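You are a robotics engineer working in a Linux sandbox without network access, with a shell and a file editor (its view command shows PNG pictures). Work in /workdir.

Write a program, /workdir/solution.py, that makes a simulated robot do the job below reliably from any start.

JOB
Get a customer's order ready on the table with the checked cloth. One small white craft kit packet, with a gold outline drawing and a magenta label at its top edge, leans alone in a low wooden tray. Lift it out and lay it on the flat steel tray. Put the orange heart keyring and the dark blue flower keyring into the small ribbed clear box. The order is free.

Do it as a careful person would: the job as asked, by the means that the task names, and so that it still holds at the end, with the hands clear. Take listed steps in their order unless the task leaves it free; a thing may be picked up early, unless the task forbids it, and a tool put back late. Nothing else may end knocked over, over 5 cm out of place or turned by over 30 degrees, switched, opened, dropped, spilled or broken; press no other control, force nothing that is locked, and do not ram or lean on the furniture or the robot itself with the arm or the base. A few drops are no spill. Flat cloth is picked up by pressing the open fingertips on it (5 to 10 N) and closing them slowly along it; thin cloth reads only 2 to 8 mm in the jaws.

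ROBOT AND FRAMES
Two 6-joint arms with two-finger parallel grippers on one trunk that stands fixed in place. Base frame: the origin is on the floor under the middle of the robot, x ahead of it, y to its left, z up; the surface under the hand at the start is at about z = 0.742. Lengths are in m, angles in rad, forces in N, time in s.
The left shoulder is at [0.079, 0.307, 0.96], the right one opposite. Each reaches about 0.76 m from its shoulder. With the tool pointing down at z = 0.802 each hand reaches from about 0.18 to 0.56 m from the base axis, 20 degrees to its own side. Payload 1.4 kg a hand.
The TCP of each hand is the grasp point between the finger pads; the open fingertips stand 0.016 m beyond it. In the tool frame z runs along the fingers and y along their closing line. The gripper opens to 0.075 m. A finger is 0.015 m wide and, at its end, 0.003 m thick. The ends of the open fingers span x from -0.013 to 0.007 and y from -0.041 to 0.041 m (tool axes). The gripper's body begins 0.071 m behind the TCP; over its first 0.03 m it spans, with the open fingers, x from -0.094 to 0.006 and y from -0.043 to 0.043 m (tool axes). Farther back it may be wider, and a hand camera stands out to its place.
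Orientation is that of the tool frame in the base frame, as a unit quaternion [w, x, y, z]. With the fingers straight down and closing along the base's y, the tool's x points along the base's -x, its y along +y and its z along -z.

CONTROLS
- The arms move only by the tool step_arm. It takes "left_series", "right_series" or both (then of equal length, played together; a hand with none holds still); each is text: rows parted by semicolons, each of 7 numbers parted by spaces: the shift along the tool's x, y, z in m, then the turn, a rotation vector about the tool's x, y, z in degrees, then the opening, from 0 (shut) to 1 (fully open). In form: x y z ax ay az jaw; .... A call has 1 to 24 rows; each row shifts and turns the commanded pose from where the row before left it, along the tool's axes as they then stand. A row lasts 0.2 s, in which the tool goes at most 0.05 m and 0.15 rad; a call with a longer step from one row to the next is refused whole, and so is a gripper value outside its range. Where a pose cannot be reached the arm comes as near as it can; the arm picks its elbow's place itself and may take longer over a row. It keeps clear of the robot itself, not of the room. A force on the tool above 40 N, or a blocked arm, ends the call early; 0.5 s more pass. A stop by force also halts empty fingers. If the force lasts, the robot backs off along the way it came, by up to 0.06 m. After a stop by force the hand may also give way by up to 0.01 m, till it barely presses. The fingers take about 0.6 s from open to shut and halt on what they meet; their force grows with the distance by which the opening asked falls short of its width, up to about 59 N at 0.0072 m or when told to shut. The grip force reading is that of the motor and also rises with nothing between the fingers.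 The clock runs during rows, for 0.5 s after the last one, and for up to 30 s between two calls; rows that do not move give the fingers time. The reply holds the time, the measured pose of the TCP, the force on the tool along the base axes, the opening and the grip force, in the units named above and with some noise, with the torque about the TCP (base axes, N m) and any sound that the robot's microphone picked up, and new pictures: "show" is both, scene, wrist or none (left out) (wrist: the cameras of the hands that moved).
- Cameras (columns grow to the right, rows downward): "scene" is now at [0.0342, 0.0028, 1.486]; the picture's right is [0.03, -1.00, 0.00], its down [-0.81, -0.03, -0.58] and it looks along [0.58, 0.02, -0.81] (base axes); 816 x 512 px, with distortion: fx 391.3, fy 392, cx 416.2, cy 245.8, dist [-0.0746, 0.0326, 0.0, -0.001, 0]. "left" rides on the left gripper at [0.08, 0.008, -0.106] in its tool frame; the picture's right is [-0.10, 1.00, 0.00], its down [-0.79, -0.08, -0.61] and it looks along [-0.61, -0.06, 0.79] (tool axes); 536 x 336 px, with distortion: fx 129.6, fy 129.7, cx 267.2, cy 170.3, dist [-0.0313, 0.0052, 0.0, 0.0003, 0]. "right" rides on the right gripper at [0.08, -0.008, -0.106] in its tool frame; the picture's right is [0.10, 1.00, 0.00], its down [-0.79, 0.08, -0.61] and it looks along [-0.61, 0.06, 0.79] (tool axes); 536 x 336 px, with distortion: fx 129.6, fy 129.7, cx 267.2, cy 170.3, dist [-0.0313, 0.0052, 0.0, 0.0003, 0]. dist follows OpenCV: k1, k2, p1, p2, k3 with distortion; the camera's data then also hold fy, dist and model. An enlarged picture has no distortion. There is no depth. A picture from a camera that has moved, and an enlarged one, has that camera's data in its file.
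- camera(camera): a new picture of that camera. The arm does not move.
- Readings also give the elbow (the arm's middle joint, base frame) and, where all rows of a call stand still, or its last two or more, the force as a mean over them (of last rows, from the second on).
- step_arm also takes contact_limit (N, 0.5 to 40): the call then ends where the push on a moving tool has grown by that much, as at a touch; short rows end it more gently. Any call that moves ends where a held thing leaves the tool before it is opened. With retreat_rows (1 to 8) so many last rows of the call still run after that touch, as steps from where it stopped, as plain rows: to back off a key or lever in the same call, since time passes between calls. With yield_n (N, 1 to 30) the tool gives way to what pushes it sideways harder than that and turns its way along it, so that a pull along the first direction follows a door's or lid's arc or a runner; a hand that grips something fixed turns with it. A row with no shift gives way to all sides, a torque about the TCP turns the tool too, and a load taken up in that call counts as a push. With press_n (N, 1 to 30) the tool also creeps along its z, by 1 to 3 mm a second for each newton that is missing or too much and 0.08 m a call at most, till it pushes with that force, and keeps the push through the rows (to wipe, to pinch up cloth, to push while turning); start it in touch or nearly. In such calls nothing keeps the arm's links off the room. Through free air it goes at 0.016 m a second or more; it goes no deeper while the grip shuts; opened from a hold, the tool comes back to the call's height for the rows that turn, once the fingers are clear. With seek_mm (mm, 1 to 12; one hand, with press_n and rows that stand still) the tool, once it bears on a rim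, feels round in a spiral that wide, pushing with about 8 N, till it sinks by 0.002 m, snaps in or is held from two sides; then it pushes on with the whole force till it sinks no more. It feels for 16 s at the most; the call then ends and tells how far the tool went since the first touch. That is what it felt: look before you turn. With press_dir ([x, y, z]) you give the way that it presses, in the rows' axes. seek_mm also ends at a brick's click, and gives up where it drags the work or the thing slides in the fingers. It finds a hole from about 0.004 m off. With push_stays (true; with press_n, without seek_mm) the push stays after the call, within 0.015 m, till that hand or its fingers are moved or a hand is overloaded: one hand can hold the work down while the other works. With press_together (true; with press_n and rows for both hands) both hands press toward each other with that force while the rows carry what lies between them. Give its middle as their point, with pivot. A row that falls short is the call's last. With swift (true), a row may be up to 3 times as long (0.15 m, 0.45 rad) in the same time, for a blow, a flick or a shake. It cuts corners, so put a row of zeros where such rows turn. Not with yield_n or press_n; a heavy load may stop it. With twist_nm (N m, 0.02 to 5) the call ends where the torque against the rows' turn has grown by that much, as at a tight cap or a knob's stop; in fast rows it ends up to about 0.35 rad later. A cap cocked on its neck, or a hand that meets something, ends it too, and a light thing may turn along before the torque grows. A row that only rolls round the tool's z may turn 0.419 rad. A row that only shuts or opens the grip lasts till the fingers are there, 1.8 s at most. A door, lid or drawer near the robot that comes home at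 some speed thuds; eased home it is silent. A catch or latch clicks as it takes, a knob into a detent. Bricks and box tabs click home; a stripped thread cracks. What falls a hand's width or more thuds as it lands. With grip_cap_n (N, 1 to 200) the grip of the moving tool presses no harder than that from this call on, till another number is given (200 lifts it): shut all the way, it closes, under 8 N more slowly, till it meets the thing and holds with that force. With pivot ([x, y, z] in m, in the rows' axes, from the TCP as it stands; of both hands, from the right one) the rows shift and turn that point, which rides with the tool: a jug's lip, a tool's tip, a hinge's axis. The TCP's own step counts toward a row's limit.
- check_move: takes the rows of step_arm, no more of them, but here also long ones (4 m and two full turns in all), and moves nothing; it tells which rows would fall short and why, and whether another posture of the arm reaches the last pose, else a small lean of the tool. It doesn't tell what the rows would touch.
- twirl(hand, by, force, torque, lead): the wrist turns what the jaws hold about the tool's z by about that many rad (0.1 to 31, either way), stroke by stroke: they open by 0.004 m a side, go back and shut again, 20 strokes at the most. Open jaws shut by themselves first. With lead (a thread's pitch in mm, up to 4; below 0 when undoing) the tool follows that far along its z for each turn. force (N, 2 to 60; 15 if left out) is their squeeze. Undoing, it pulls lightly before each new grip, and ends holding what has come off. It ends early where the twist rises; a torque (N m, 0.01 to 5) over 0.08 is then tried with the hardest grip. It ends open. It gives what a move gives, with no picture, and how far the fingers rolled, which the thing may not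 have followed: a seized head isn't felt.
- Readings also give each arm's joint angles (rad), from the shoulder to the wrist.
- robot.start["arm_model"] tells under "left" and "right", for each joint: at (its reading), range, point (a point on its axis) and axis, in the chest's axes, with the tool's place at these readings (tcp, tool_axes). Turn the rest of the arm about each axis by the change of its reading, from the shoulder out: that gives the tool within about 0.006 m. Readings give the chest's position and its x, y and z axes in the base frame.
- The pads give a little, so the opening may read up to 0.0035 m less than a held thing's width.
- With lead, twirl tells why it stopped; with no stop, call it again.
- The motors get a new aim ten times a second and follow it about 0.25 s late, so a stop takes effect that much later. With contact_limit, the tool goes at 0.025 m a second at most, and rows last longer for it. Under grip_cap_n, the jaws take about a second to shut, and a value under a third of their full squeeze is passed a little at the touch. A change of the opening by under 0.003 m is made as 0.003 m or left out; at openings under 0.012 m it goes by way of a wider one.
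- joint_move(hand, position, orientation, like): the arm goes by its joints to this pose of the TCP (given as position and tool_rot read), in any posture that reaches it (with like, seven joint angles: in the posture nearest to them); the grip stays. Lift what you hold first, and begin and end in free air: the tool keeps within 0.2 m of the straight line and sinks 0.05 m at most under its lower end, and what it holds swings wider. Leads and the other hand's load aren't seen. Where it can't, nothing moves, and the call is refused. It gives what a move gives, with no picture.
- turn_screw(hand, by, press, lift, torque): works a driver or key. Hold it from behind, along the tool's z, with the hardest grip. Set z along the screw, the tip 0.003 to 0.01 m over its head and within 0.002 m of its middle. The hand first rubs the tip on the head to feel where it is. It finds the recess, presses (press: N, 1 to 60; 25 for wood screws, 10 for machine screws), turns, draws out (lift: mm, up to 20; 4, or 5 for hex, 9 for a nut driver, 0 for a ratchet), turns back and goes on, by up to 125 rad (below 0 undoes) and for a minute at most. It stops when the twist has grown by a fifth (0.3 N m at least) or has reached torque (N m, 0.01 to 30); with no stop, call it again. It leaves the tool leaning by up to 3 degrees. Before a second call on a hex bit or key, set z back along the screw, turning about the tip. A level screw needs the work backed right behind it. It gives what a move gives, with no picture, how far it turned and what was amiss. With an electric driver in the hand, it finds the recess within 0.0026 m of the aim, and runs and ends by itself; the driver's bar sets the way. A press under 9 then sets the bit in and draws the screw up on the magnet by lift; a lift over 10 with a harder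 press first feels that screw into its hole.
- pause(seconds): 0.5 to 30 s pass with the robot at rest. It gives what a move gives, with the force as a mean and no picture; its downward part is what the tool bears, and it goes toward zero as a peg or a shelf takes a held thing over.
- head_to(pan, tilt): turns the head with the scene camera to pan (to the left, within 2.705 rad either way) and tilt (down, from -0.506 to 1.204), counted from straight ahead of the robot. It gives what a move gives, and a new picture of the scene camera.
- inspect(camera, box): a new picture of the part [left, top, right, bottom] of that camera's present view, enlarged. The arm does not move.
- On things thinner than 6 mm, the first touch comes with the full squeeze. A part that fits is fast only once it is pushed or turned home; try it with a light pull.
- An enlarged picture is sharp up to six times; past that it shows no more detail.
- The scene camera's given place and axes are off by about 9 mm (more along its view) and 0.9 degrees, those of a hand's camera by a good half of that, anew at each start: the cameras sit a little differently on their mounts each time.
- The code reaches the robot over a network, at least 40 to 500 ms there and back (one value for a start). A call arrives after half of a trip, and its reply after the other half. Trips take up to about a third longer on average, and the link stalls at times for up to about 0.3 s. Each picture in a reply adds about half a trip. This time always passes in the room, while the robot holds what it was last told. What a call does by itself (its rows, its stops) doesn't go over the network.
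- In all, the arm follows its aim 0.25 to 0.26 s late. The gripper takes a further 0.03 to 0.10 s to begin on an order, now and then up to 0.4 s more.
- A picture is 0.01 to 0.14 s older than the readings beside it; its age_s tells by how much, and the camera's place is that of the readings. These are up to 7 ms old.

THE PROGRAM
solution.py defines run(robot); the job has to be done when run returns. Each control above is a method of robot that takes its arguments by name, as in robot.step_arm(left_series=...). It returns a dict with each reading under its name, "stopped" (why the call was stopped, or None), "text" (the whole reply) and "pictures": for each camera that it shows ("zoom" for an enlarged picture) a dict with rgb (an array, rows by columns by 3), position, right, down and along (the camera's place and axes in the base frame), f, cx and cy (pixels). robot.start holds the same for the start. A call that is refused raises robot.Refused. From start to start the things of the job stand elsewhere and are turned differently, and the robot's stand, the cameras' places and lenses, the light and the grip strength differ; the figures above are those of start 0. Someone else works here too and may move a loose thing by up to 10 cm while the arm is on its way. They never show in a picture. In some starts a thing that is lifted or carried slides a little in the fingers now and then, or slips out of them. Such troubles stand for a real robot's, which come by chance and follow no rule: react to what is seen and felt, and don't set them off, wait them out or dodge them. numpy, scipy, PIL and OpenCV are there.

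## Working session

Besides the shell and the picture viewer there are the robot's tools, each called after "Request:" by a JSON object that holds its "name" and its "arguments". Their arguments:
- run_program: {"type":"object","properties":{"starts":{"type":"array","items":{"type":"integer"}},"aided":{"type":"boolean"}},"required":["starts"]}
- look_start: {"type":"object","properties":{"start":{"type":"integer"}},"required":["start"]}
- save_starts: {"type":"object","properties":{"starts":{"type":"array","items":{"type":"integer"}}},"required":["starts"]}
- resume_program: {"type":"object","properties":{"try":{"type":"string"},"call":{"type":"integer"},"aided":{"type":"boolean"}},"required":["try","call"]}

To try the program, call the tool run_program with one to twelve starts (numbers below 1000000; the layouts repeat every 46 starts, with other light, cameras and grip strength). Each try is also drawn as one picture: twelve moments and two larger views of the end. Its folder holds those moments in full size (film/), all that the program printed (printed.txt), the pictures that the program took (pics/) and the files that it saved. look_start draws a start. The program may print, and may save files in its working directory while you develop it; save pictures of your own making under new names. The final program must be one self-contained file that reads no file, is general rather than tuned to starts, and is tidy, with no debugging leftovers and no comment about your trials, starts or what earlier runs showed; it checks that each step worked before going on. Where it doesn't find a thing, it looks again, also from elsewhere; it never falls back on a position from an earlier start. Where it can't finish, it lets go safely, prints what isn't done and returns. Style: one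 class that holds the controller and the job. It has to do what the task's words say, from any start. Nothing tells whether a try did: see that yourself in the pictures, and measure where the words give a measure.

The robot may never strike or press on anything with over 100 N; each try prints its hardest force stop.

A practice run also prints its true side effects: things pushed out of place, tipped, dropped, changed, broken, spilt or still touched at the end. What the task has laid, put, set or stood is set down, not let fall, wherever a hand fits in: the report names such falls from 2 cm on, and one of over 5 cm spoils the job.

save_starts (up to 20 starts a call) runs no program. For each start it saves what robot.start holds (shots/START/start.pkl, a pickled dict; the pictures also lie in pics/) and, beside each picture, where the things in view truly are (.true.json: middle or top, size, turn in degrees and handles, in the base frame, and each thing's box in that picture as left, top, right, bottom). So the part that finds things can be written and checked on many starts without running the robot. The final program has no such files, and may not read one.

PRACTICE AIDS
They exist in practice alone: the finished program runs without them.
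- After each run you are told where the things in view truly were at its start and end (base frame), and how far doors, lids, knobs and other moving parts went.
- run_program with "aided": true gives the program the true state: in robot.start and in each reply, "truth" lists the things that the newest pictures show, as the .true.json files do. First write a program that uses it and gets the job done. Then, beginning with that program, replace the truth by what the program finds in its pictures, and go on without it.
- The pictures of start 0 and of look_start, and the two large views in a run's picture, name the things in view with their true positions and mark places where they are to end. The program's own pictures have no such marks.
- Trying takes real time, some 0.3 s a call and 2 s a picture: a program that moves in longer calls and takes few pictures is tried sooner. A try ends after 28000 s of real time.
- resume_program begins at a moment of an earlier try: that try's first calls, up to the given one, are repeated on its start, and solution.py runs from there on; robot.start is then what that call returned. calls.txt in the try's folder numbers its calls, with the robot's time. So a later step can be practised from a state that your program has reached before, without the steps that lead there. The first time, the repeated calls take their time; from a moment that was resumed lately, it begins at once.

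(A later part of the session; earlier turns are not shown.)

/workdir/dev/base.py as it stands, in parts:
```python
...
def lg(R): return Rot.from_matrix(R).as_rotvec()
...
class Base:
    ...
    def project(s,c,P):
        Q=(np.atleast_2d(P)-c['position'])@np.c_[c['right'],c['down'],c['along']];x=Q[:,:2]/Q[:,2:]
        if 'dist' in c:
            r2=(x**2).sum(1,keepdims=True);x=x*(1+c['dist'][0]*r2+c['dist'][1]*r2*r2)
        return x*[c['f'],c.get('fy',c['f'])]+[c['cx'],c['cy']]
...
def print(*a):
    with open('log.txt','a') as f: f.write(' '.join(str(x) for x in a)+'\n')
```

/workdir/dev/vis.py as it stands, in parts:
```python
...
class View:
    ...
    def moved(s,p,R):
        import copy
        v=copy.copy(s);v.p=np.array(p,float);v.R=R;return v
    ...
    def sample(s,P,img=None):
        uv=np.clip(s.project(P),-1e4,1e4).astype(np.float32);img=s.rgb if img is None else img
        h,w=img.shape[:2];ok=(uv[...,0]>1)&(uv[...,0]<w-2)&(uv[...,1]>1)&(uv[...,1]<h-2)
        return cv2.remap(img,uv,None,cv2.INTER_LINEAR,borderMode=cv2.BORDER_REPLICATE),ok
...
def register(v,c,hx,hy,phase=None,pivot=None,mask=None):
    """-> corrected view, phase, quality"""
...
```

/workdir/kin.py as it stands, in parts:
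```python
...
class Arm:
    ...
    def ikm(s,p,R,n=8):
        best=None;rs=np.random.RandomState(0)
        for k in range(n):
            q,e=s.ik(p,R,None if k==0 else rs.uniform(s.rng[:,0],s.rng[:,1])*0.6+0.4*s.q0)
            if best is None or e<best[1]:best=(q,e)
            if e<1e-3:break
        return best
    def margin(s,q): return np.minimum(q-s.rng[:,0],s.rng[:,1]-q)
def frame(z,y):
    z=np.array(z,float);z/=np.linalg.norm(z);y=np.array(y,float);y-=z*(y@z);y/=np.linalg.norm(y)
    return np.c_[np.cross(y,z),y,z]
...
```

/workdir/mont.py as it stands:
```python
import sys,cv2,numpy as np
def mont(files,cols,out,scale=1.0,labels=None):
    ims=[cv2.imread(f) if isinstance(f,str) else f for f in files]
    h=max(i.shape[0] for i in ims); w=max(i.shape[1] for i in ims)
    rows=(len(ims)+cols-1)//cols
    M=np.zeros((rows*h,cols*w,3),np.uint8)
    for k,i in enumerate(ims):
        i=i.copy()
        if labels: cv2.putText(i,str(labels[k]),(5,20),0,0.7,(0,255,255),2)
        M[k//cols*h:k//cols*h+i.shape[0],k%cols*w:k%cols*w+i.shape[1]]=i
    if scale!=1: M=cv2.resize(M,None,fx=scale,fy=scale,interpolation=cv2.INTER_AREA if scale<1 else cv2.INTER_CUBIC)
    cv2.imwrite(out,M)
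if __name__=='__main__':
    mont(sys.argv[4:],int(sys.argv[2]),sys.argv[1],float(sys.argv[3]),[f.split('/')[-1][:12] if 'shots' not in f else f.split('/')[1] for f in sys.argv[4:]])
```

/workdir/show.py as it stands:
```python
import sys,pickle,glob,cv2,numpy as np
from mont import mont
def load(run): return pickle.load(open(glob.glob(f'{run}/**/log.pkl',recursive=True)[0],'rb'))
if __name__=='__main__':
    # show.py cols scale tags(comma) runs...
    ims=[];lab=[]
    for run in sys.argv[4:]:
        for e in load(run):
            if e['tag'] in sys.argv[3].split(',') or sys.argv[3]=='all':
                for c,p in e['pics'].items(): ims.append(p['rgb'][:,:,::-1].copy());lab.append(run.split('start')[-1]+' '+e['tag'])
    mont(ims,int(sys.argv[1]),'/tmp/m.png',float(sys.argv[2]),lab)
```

```bash
cd /workdir; cut -c1-150 runs/005_start0/log.txt | grep -v "^ *\[" ; python3 - <<'E'
from show import *
L=load('runs/005_start0')
ims=[list(e['pics'].values())[0]['rgb'][:,:,::-1] for e in L if e['tag'] in('side','flat')]
ims=[(255*(i/255.)**0.55).astype(np.uint8) for i in ims]
t=[list(e['pics'].values())[0]['rgb'][:,:,::-1] for e in L if e['tag'] in('tipz',)]
t=cv2.resize(np.hstack([(255*(i/255.)**0.7).astype(np.uint8) for i in t]),None,fx=0.76,fy=0.76)
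mont(ims+[t],2,'/tmp/m.png',1)
E
```

```text
side (np.float64(1.3086974806075475e-06), array([ 0.2358,  0.1747,  2.5373, -1.2901,  0.5239,  1.0768]), array([[-0.7675, -0.5773,  0.2788],
 t 5.3 right p [ 0.3634 -0.0608  1.0192] lag mm [ 3.4 -0.8 -0.8] deg [-0.2 -0.1 -0.5] F [5.0, 0.0, -2.3] open 0.075 0.1 q [ 0.232  0.178  2.531 -1.278
flat (np.float64(1.5947010983149802e-08), array([ 0.3583, -0.0609,  2.7219, -1.2139,  0.6453, -0.5242]), array([[ 0.5773, -0.7675,  0.2788],
 t 8.6 right p [ 0.3615 -0.0608  1.0198] lag mm [ 1.5 -0.8 -0.2] deg [0.2 0.1 0.3] F [5.5, 0.7, -2.1] open 0.075 0.0 q [ 0.351 -0.049  2.717 -1.229  0
 t 17.9 right p [ 0.4187 -0.0216  0.8134] lag mm [-1.3 -1.6  3.4] deg [0.1 0.5 0.2] F [-7.8, -6.6, -0.1] open 0.075 0.1 q [0.604 1.005 0.997 1.145 1.5
 t 23.1 right p [ 0.453  -0.2084  0.7871] lag mm [3.  1.6 5.1] deg [ 0.1 -0.7 -0.1] F [0.6, 0.8, 1.5] open 0.075 0.0 q [0.206 0.838 1.421 0.871 1.571 
 t 23.9 right p [ 0.4526 -0.2085  0.7851] lag mm [2.6 1.5 6.1] deg [ 0.1 -0.7 -0.1] F [0.0, 0.5, 2.0] open 0.075 0.0 q [0.206 0.84  1.426 0.862 1.571 
 t 24.8 right p [ 0.4524 -0.2084  0.7814] lag mm [2.4 1.6 5.4] deg [ 0.1 -0.7 -0.1] F [0.1, -0.8, 0.9] open 0.075 0.1 q [0.208 0.845 1.431 0.853 1.571
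 t 25.6 right p [ 0.4515 -0.2091  0.7784] lag mm [1.5 0.9 5.4] deg [ 0.1 -0.5 -0. ] F [-0.4, 1.0, 1.0] open 0.075 0.1 q [0.206 0.852 1.433 0.85  1.571
 t 26.5 right p [ 0.4527 -0.2092  0.7758] lag mm [2.7 0.8 5.8] deg [ 0.1 -0.6 -0. ] F [0.0, 1.1, 0.8] open 0.075 0.0 q [0.206 0.857 1.433 0.841 1.571 
 t 27.3 right p [ 0.4525 -0.2088  0.7735] lag mm [2.5 1.2 6.5] deg [ 0.1 -0.7 -0. ] F [0.1, 0.0, 1.2] open 0.075 0.0 q [0.206 0.859 1.438 0.831 1.571 
 t 28.2 right p [ 0.4521 -0.2089  0.7701] lag mm [2.1 1.1 6.1] deg [ 0.1 -0.7 -0. ] F [0.7, 0.0, 0.1] open 0.075 0.1 q [0.206 0.866 1.442 0.822 1.571 
 t 29.0 right p [ 0.4522 -0.2092  0.7678] lag mm [2.2 0.8 6.8] deg [ 0.1 -0.6 -0. ] F [0.0, 0.4, 2.1] open 0.075 0.1 q [0.206 0.871 1.442 0.819 1.571 
 t 29.9 right p [ 0.4529 -0.209   0.7651] lag mm [2.9 1.  7.1] deg [ 0.1 -0.7 -0. ] F [-0.2, -0.2, 1.2] open 0.075 0.2 q [0.206 0.878 1.442 0.81  1.57
 t 30.7 right p [ 0.4531 -0.2091  0.7619] lag mm [3.1 0.9 6.9] deg [ 0.1 -0.8 -0. ] F [1.9, 0.7, 1.6] open 0.075 0.2 q [0.204 0.883 1.445 0.799 1.571 
 t 31.5 right p [ 0.4531 -0.209   0.759 ] lag mm [3.1 1.  7. ] deg [ 0.1 -0.7 -0. ] F [0.7, 0.5, 1.4] open 0.075 0.0 q [0.206 0.89  1.445 0.792 1.571 
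 t 32.4 right p [ 0.4534 -0.209   0.7581] lag mm [3.4 1.  9.1] deg [ 0.2 -0.8 -0. ] F [-0.2, 0.4, 3.8] open 0.075 0.0 q [0.204 0.892 1.445 0.791 1.571
 t 33.2 right p [ 0.4533 -0.209   0.758 ] lag mm [ 3.3  1.  12. ] deg [ 0.2 -0.8 -0. ] F [0.3, 0.4, 3.8] open 0.075 0.0 q [0.204 0.892 1.445 0.789 1.5
 t 34.1 right p [ 0.4533 -0.2087  0.7577] lag mm [ 3.3  1.3 14.7] deg [ 0.5 -0.7  0.1] F [-1.0, -0.6, 7.5] open 0.075 0.1 q [0.204 0.894 1.447 0.789 1
 t 34.9 right p [ 0.4534 -0.209   0.7577] lag mm [ 3.4  1.  17.7] deg [ 0.5 -0.7 -0. ] F [0.2, -0.7, 6.9] open 0.075 0.1 q [0.202 0.894 1.447 0.787 1.
 t 35.8 right p [ 0.4534 -0.2088  0.7576] lag mm [ 3.4  1.2 20.6] deg [ 0.5 -0.7  0.1] F [-3.4, -1.6, 8.8] open 0.075 0.0 q [0.204 0.894 1.445 0.789 1
 t 37.3 right p [ 0.4464 -0.2111  0.7764] lag mm [-3.6 -1.1 -8.6] deg [0.  1.3 0. ] F [-0.8, -0.1, -3.0] open 0.075 0.1 q [0.202 0.864 1.424 0.874 1.5
STOP stopped in row 2 (right hand): the force on the tool changed by as much as was asked; the commanded pose now lies on the row's line, as far along
right_elbow: [0.2819, -0.254, 1.124]
right joints allow a turn about the tool's z of: [1.92, -2.269]
chest position: [-0.0001, -0.0001, 0.96]
chest axes: [[1.0, 0.0, 0.0], [0.0, 1.0, 0.0], [0.0, 0.0, 1.0]]
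head pan, tilt: [0.002, 1.0]
stopped in row 2 (right hand): the force on the tool changed by as much as was asked; the commanded pose now lies on the row's line, as far along as t
 t 39.6 right p [ 0.4552 -0.2084  0.7582] lag mm [0. 0. 0.] deg [0. 0. 0.] F [0.9, 0.2, 0.5] open 0.075 0.0 q [0.202 0.899 1.433 0.798 1.564 0.202]
 t 40.5 right p [ 0.4552 -0.2084  0.7582] lag mm [0. 0. 0.] deg [0. 0. 0.] F [1.5, 0.2, 0.8] open 0.075 0.1 q [0.202 0.899 1.433 0.796 1.564 0.202]
 t 41.3 right p [ 0.4497 -0.2091  0.7764] lag mm [ -5.5  -0.7 -11.8] deg [-0.1  1.1  0.1] F [-4.9, -1.5, -2.4] open 0.075 0.1 q [0.204 0.864 1.422 0.8
```

View /tmp/m.png

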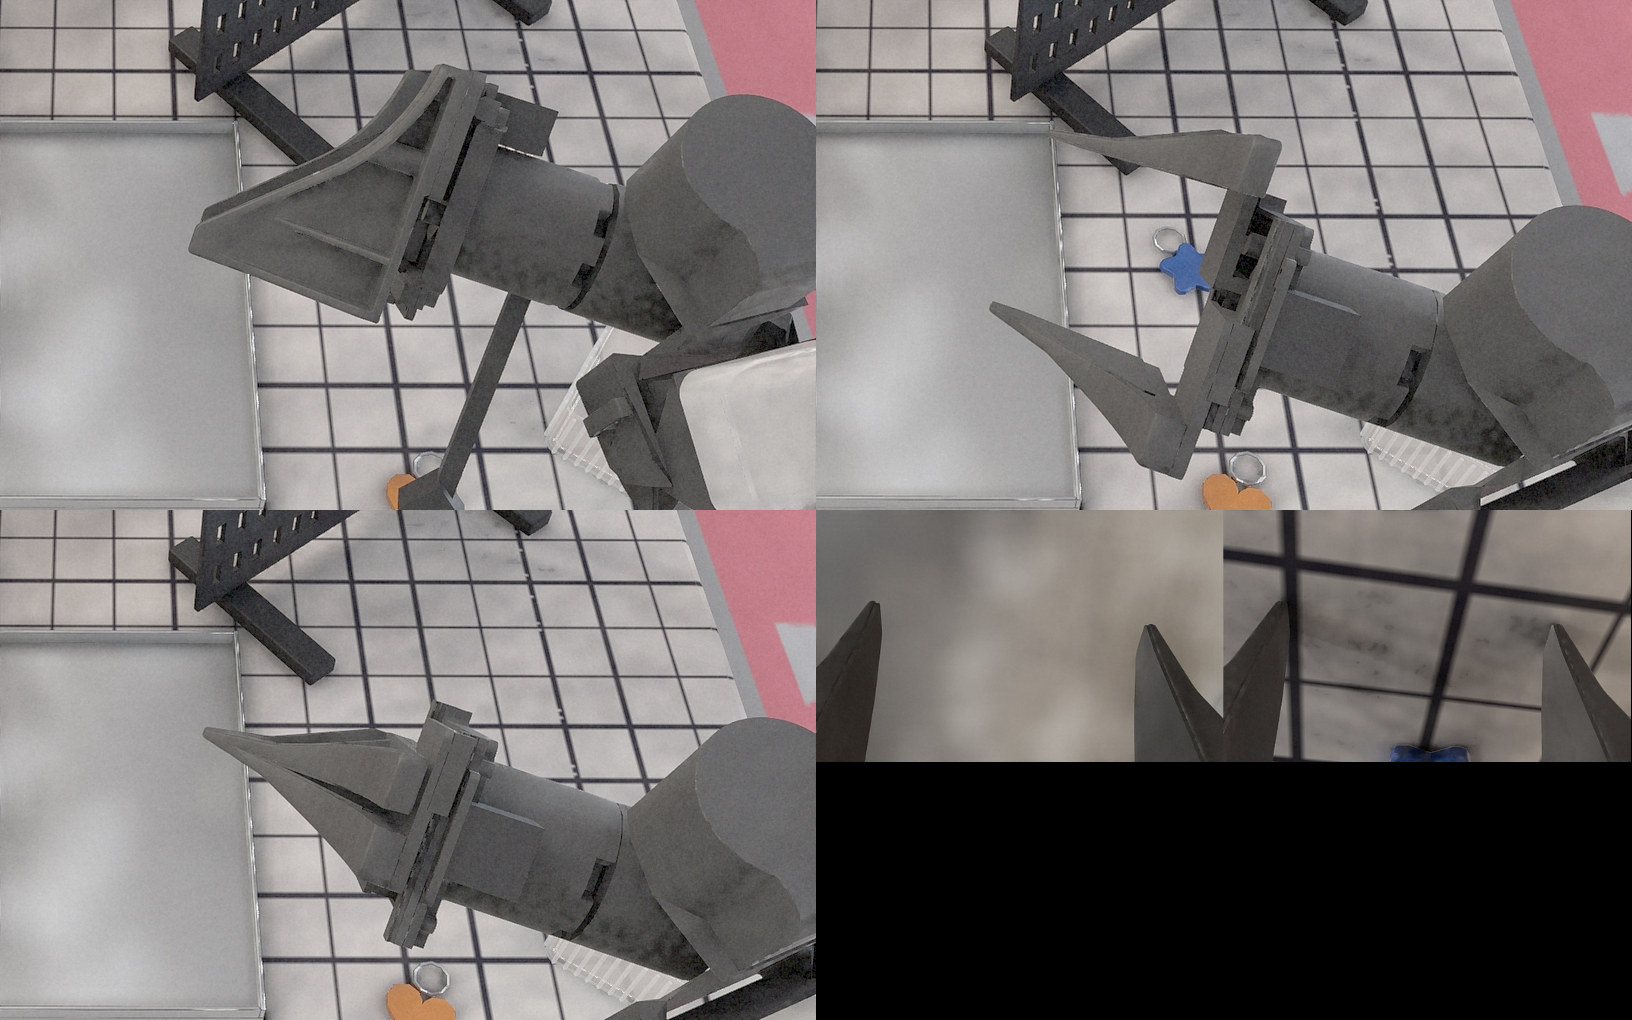

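```bash
cd /workdir; grep -o "stopped in row.*" runs/005_start0/log.txt | tail -1; cat > g5.py <<'E'
exec(open('dev/base.py').read().split('_LOG')[0]+open('dev/vis.py').read())
from show import load
from mont import mont
def tool(r,h):
    w,x,y,z=r[h+'_tool_rot'];return np.array(r[h+'_position']),Rot.from_quat([x,y,z,w]).as_matrix()
L=load('runs/005_start0');ims=[]
def grid(im,ext,px):
    im=(255*(im[:,:,::-1]/255.)**0.5).astype(np.uint8).copy()
    for k in range(0,max(im.shape),int(0.01/px)):
        im[k:k+1,::4]=(0,0,255);im[::4,k:k+1]=(0,0,255)
    return im
px=0.00025
for tag,ax,off in(('tips',0,0.007),('side',1,None),('flat',0,-0.003)):
    e=[e for e in L if e['tag']==tag][0];v=View(list(e['pics'].values())[0]);p,R=tool(e['r'],'right')
    v=v.moved(R.T@(v.p-p),R.T@v.R);print(tag,v.p)
    if ax==0:
        Z,Y=np.meshgrid(np.arange(0.04,-0.11,-px),np.arange(-0.08,0.08,px),indexing='ij');P=np.stack([np.full(Z.shape,off),Y,Z],-1)
    else:
        Z,X=np.meshgrid(np.arange(0.04,-0.11,-px),np.arange(-0.12,0.04,px),indexing='ij');P=np.stack([X,np.full(Z.shape,0.04*np.sign(v.p[1])),Z],-1)
    ims.append(grid(v.sample(P)[0],0,px))
mont(ims,3,'/tmp/m.png',1)
E
python3 g5.py
```

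```text
stopped in row 2 (right hand): the force on the tool changed by as much as was asked; the commanded pose now lies on the row's line, as far along as the tool got
tips [ 0.0799 -0.0073 -0.1058]
side [ 0.0008  0.5733 -0.0046]
flat [-0.5717  0.0035  0.0031]
```

View /tmp/m.png

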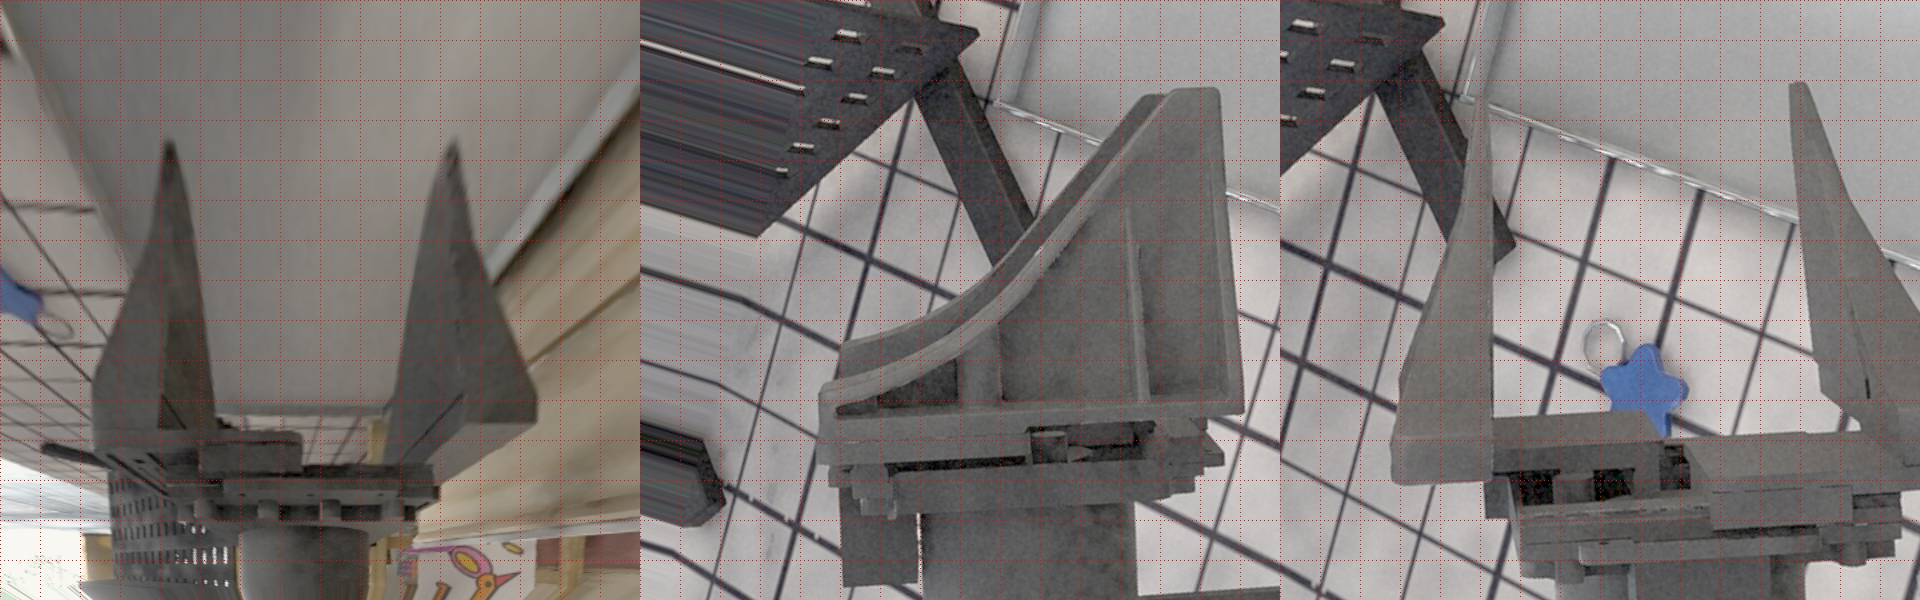

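```bash
cd /workdir
cat > g6.py <<'E'
from kin import *
import itertools
np.set_printoptions(precision=2,suppress=True,linewidth=200)
rv=lambda v:Rot.from_rotvec(v).as_matrix()
L,Rr=Arm('left'),Arm('right')
t=np.radians(37.3);n=np.array([0,np.sin(t),np.cos(t)]);dn=np.array([0,np.cos(t),-np.sin(t)]);ex=np.array([1.,0,0])
top=np.array([0.42,0.217,0.827])-0.1275*dn-0.0035*n
D=[0,.02,.04,.06,.072,.079];F=[]
for d in np.arange(0,0.0791,0.002):
    for x in np.linspace(np.interp(d,D,[-.005,-.023,-.041,-.064,-.094,-.094]),0.007,25):
        for y in(0,np.interp(d,D,[.003,.007,.012,.019,.024,.024])):F.append((x,y,-d))
F=np.array(F)
bd=np.array([0,.133,-.15]);bd/=np.linalg.norm(bd);bn=np.array([0,-bd[2],bd[1]]);bt=np.array([0,.117,.898])
def clear(P):
    board=np.maximum.reduce([(P-bt)@bn,0.41-P[:,0],-(P-bt)@bd]).min()
    pk=np.maximum.reduce([-(P-top)@n,0.42-P[:,0],(P-top)@n-0.007]).min()
    wall=np.maximum.reduce([P[:,2]-.807,.37-P[:,0],P[:,0]-.378]).min()
    return board,pk,wall
offs=[(-.05,0),(-.05,.05),(0,0),(0,.1),(.05,0),(.05,.1)]
for a,pi,ro in itertools.product((0,10,20,30),(0,12,24),(0,6)):
    R=np.c_[dn,-n,ex];R=frame(ex,-n) 
    if R[:,0]@dn<0:R=frame(ex,n)
    sg=np.sign(R[:,1]@-n)
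    R=rv(-ex*np.radians(ro))@rv(n*np.radians(a))@rv(dn*np.radians(pi))@R
    out=[]
    for s in(0.11,0.13,0.15):
        hs=[]
        for h in np.arange(0,0.03,0.001):
            tip=top+s*dn-h*n+0.012*ex;b,p,w=clear(tip+(F*[1,sg,1])@R.T)
            if min(b,p,w)>0:hs.append(h)
        out.append('%2d-%2d'%(hs[0]*1e3,hs[-1]*1e3) if hs else '  -  ')
    p=top+0.13*dn+0.015*n;k=[]
    for arm in(L,Rr):
        m=[]
        for o in offs:
            for back in(0,0.05):
                q,e=arm.ikm(p+[*o,0]-back*R[:,2],R,3);m.append(arm.margin(q).min() if e<1e-3 else -e*10)
        k.append(np.array(m).reshape(-1,2).min(1))
    print(a,pi,ro,R[:,2],out,*k)
E
python3 g6.py
```

```text
0 0 0 [1. 0. 0.] [' 1- 8', '  -  ', '  -  '] [-3.33 -3.76 -2.78 -2.97 -2.42 -2.97] [ 0.15  0.14  0.25 -0.2   0.34 -0.35]
0 0 6 [1. 0. 0.] [' 2-10', '  -  ', '  -  '] [-3.28 -3.59 -2.73 -3.98 -2.39 -2.87] [ 0.15  0.14  0.25 -0.23  0.34 -0.4 ]
0 12 0 [ 0.98 -0.13 -0.17] [' 3-14', ' 3- 8', '  -  '] [-2.19 -4.35 -1.61 -2.07 -1.05 -1.44] [-0.15 -0.33  0.19 -0.52  0.25 -0.63]
0 12 6 [ 0.98 -0.14 -0.15] [' 5-16', ' 5- 8', '  -  '] [-2.42 -4.06 -1.71 -2.06 -1.18 -1.47] [-0.11 -0.3   0.17 -0.62  0.23 -0.68]
0 24 0 [ 0.91 -0.25 -0.32] [' 5-17', ' 5-20', ' 5- 5'] [-0.49 -0.6  -0.06 -0.1   0.18  0.17] [-0.91 -1.18 -0.64 -1.46 -0.3  -1.01]
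0 24 6 [ 0.91 -0.28 -0.3 ] [' 7-18', ' 7-19', '  -  '] [-0.67 -0.72 -0.19 -0.05  0.11  0.18] [-0.77 -1.15 -0.65 -1.64 -0.37 -1.22]
10 0 0 [ 0.98  0.14 -0.11] [' 1- 6', ' 1- 3', '  -  '] [-1.44 -2.29 -1.23 -2.36 -0.78 -1.79] [ 0.34  0.32  0.44  0.26  0.53 -0.19]
10 0 6 [ 0.98  0.13 -0.12] [' 3- 9', ' 3- 5', '  -  '] [-1.35 -2.17 -1.14 -2.16 -0.68 -1.6 ] [ 0.33  0.31  0.43 -0.11  0.52 -0.24]
10 12 0 [ 0.96  0.01 -0.27] [' 3-11', ' 3-15', '  -  '] [-0.39 -0.93 -0.05 -0.72  0.12 -0.13] [ 0.3   0.26  0.38 -0.32  0.46 -0.48]
10 12 6 [ 0.96 -0.02 -0.27] [' 5-15', ' 5-17', '  -  '] [-0.45 -0.92 -0.1  -0.61  0.11 -0.06] [ 0.3   0.28  0.36 -0.42  0.43 -0.56]
10 24 0 [ 0.9  -0.12 -0.42] [' 7-17', ' 7-21', ' 7-12'] [-0.35 -0.82  0.09  0.02  0.27  0.22] [-0.26 -0.51  0.06 -0.84  0.23 -0.92]
10 24 6 [ 0.9  -0.16 -0.4 ] [' 9-18', ' 9-21', ' 9-12'] [-0.52 -0.9   0.07  0.03  0.25  0.22] [-0.27 -0.41 -0.03 -0.91 -0.13 -1.05]
20 0 0 [ 0.94  0.27 -0.21] ['  -  ', ' 1- 4', '  -  '] [ 0.04 -0.63  0.11 -0.88  0.22 -0.25] [ 0.55  0.53  0.65  0.59  0.74 -0.05]
20 0 6 [ 0.94  0.25 -0.23] [' 3- 5', ' 3- 9', '  -  '] [ 0.1  -0.44  0.17 -0.6   0.27  0.  ] [ 0.54  0.52  0.63  0.55  0.72 -0.14]
20 12 0 [ 0.92  0.14 -0.37] [' 5- 9', ' 5-13', ' 5- 8'] [ 0.09 -0.28  0.22  0.03  0.38  0.22] [ 0.46  0.42  0.57 -0.19  0.66 -0.37]
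20 12 6 [ 0.92  0.1  -0.38] [' 8-13', ' 8-17', ' 8-10'] [ 0.06 -0.39  0.19  0.02  0.36  0.22] [ 0.48  0.45  0.56 -0.31  0.63 -0.45]
20 24 0 [ 0.86  0.   -0.51] ['10-16', '10-20', '10-20'] [0.11 0.   0.25 0.13 0.41 0.31] [ 0.15 -0.04  0.29 -0.62  0.4  -0.78]
20 24 6 [ 0.86 -0.05 -0.51] ['14-18', '14-21', '14-21'] [ 0.07 -0.08  0.22  0.13  0.39  0.32] [ 0.16 -0.23  0.31 -0.79  0.21 -0.93]
30 0 0 [ 0.87  0.4  -0.3 ] ['  -  ', '  -  ', '  -  '] [0.34 0.17 0.44 0.17 0.53 0.36] [0.77 0.75 0.82 0.74 0.87 0.36]
30 0 6 [ 0.87  0.36 -0.34] ['  -  ', '  -  ', '  -  '] [0.34 0.14 0.43 0.16 0.57 0.35] [ 0.76  0.73  0.85  0.67  0.92 -0.07]
30 12 0 [ 0.85  0.26 -0.46] ['  -  ', '  -  ', '  -  '] [0.31 0.14 0.42 0.18 0.57 0.37] [ 0.56  0.52  0.64 -0.11  0.71 -0.29]
30 12 6 [ 0.85  0.21 -0.49] ['  -  ', '  -  ', '  -  '] [0.27 0.12 0.39 0.18 0.54 0.37] [ 0.58  0.55  0.68 -0.22  0.75 -0.39]
30 24 0 [ 0.79  0.12 -0.6 ] ['  -  ', '  -  ', '  -  '] [0.3  0.18 0.43 0.27 0.6  0.46] [ 0.34  0.31  0.45 -0.53  0.54 -0.68]
30 24 6 [ 0.79  0.05 -0.61] ['  -  ', '  -  ', '23-25'] [0.26 0.16 0.4  0.28 0.57 0.46] [ 0.35 -0.11  0.47 -0.7   0.41 -0.83]
```

```bash
cd /workdir; cat > g7.py <<'E'
from kin import *
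import itertools
np.set_printoptions(precision=2,suppress=True,linewidth=200)
rv=lambda v:Rot.from_rotvec(v).as_matrix()
L,Rr=Arm('left'),Arm('right')
ex=np.array([1.,0,0])
offs=[(-.05,0),(-.05,.05),(0,0),(0,.1),(.05,0),(.05,.05),(.05,.1)]
def mar(arm,p,R):
    m=[]
    for o in offs:
        q,e=arm.ikm(p+[*o,0],R,4);g=arm.margin(q);m.append('%5.2f/%d'%(g.min(),g.argmin()+1) if e<1e-3 else ' X%4.0f '%(e*1e3))
    return ' '.join(m)
t=np.radians(42);n=np.array([0,np.sin(t),np.cos(t)]);dn=np.array([0,np.cos(t),-np.sin(t)])
for sg in(1,-1):
  for a in(60,68,75,82,90):
    r=np.radians(a);R=frame(np.cos(r)*ex+np.sin(r)*dn,sg*n)
    print('grasp',a,R[:,0],mar(Rr,np.array([0.49,0.117,0.898])-0.02*dn,R))
for sg in(1,-1):
  for h in(-30,-22,-15,-8,0):
    for pi in(8,18,28):
        R=rv([0,np.radians(pi),0])@rv([0,0,np.radians(h)])@frame(ex,[0,0,sg])
        print('place',h,pi,R[:,0],mar(Rr,np.array([0.34,0.03,0.77]),R))
E
python3 g7.py
```

```text
grasp 60 [-0.87  0.37 -0.33]  1.04/6  0.99/6  1.08/6  0.99/6  1.11/6  0.98/3  0.56/3
grasp 68 [-0.93  0.28 -0.25]  1.08/6  1.03/6  1.13/6  0.83/3  1.01/3  0.71/3  X  13 
grasp 75 [-0.97  0.19 -0.17]  1.09/5  1.07/6  1.05/5  0.50/3  0.74/3  X   6   X  35 
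grasp 82 [-0.99  0.1  -0.09]  0.98/5  1.03/5  0.95/5  X  15   X   8   X  30   X  56 
grasp 90 [-1.  0. -0.]  0.87/5  0.84/3  0.52/3  X  43   X  38   X  59   X  83 
grasp 60 [ 0.87 -0.37  0.33]  0.05/6  0.09/6  0.00/6  0.08/6  X  10   0.00/6  0.03/6
grasp 68 [ 0.93 -0.28  0.25]  0.01/6  0.06/6  X  10   0.05/6  X  19   X   9   0.00/6
grasp 75 [ 0.97 -0.19  0.17]  X   8   0.02/6  X  20   0.01/6  X  30   X  18   X   8 
grasp 82 [ 0.99 -0.1   0.09]  X  20   X   7   X  33   X   8   X  44   X  30   X  18 
grasp 90 [ 1. -0.  0.]  X  39   X  23   X  53   X 411   X 367   X 360   X  39 
place -30 8 [ 0.5   0.87 -0.07]  X 392   X 328   X 403   X 295   X 347   X 298   X 268 
place -30 18 [ 0.48  0.87 -0.15]  X 372   X 362   X 324   X 260   X 262   X 290   X 256 
place -30 28 [ 0.44  0.87 -0.23]  X 310   X 319   X 268   X 289   X 221   X 243   X 260 
place -22 8 [ 0.37  0.93 -0.05]  X 413   X 397   X 310   X 349   X 140   X 209   X 267 
place -22 18 [ 0.36  0.93 -0.12]  X 315   X 328   X 241   X 284   X 160   X 194   X 222 
place -22 28 [ 0.33  0.93 -0.18]  X 262   X 274   X 209   X 242   X 156   X 180   X 199 
place -15 8 [ 0.26  0.97 -0.04]  X 313   X 339   X 127   X 225   X  19   X  53   X  90 
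place -15 18 [ 0.25  0.97 -0.08]  X 244   X 261   X 155   X 204   X  85   X 113   X 138 
place -15 28 [ 0.23  0.97 -0.12]  X 212   X 226   X 154   X 190   X 105   X 127   X 146 
place -8 8 [ 0.14  0.99 -0.02]  X 135   X 169   X  17   X  66   0.13/6  0.06/6  X   4 
place -8 18 [ 0.13  0.99 -0.04]  X 160   X 179   X  83   X 125   X  33   X  54   X  72 
place -8 28 [ 0.12  0.99 -0.07]  X 160   X 174   X 105   X 139   X  64   X  83   X 100 
place 0 8 [0. 1. 0.]  X  12   X  27   0.00/4  0.05/6  X   4   0.20/4  0.17/6
place 0 18 [0. 1. 0.]  X  80   X  95   X  28   X  58   0.01/6  X  11   X  24 
place 0 28 [0. 1. 0.]  X 105   X 119   X  61   X  90   X  29   X  45   X  59 
place -30 8 [-0.5  -0.87  0.07]  X 143   X 164   X  97   X 133   X  30   X  62   X  94 
place -30 18 [-0.48 -0.87  0.15]  X  88   X 101   X  22   X  70   0.15/4  X  38   X  79 
place -30 28 [-0.44 -0.87  0.23]  0.04/4  X  64   0.15/4  X  64   0.26/4  X  33   X  74 
place -22 8 [-0.37 -0.93  0.05]  X  54   X 104   0.11/5  X  45   0.10/5  0.09/5  X  27 
place -22 18 [-0.36 -0.93  0.12]  0.29/4  X  30   0.26/5  X  38   0.26/5  0.26/5  X  40 
place -22 28 [-0.33 -0.93  0.18]  0.45/5  0.10/4  0.42/5  X  37   0.42/5  0.39/4  X  41 
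place -15 8 [-0.26 -0.97  0.04]  0.12/5  0.05/4  0.11/5  X  11   0.17/5  0.14/5  0.12/5
place -15 18 [-0.25 -0.97  0.08]  0.27/5  0.28/5  0.27/5  X   5   0.30/5  0.29/5  0.21/3
place -15 28 [-0.23 -0.97  0.12]  0.44/5  0.44/5  0.44/5  X   4   0.46/5  0.45/5  X   9 
place -8 8 [-0.14 -0.99  0.02]  0.11/5  0.10/5  0.18/5  0.14/5  0.27/5  0.23/5  0.20/5
place -8 18 [-0.13 -0.99  0.04]  0.28/5  0.28/5  0.32/5  0.29/5  0.38/5  0.35/5  0.33/5
place -8 28 [-0.12 -0.99  0.07]  0.45/5  0.45/5  0.48/5  0.46/5  0.52/5  0.50/5  0.49/5
place 0 8 [ 0. -1.  0.]  0.19/5  0.17/5  0.29/5  0.24/5  0.36/4  0.36/5  0.33/5
place 0 18 [ 0. -1.  0.]  0.33/5  0.32/5  0.41/5  0.37/5  0.49/5  0.46/5  0.43/5
place 0 28 [ 0. -1.  0.]  0.50/5  0.49/5  0.55/5  0.52/5  0.62/5  0.59/5  0.57/5
```

```bash
cd /workdir
cat > g8.py <<'E'
exec(open('dev/base.py').read().split('_LOG')[0]+open('dev/vis.py').read())
from show import load
from mont import mont
def tool(r,h):
    w,x,y,z=r[h+'_tool_rot'];return np.array(r[h+'_position']),Rot.from_quat([x,y,z,w]).as_matrix()
L=load('runs/005_start0')
e=[e for e in L if e['tag']=='tipz'][0];v=View(e['pics']['zoom']);p,R=tool(e['r'],'right')
g=cv2.GaussianBlur(v.rgb.mean(2),(0,0),1);m=g<0.6*np.median(g[:100]);n,lab=cv2.connectedComponents(m.astype(np.uint8))
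uv=[]
for k in range(1,n):
    i,j=np.nonzero(lab==k)
    if len(i)>500: t=i.min();uv.append((j[i<t+3].mean(),t-0.5))
uv=np.array(sorted(uv));print(uv)
vt=v.moved(R.T@(v.p-p),R.T@v.R)
TIP=np.array([[0.0065,-0.039,0.0155],[0.0065,0.039,0.0155]])
s=least_squares(lambda d:(vt.moved(vt.p+d,vt.R).project(TIP)-uv).ravel(),np.zeros(3));print(s.x,s.fun)
for e in L:
  if e['tag'] in('touch','hover'):
    v=View(e['pics']['right']);p,R=tool(e['r'],'right');v=v.moved(v.p+R@s.x,v.R)
    v2,ph,q=register(v,p,0.16,0.16,None,p);dR=v2.R@v.R.T;pt=v2.p+dR@(p-v.p);Rt=dR@R
    print(q,pt-p,np.degrees(lg(dR)),[(pt+Rt@[x,y,0.016])[2] for x in(.007,-.005) for y in(-.039,.039)])
# packet rectification
L=load('runs/004_start2');e=[e for e in L if e['tag']=='area'][0];v=View(e['pics']['zoom']);v2,ph,q=register(v,[0.6,-0.15],0.22,0.22)
ims=[]
for r in('2','7'):
    L=load('runs/004_start'+r);e=[e for e in L if e['tag']=='trays'][0];ims.append(e['pics']['zoom']['rgb'][:,:,::-1])
mont(ims,2,'/tmp/m.png',1)
E
python3 g8.py
```

```text
[[ 73.8333 118.5   ]
 [440.0333 149.5   ]]
[0.006  0.0017 0.0009] [-0.0373  0.4538  0.0385 -0.4683]
(62, 0.99, 0.29) [-0.0001  0.0005  0.0008] [-0.8474 -5.0454  3.2982] [np.float64(0.77373843048873), np.float64(0.7725448078593357), np.float64(0.7749313892738385), np.float64(0.7737377666444442)]
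(50, 1.0, 0.28) [-0.0001  0.0001  0.0014] [-0.7156 -5.1155  3.2434] [np.float64(0.7426431104229411), np.float64(0.7420802472414182), np.float64(0.7438513035854623), np.float64(0.7432884404039393)]
```

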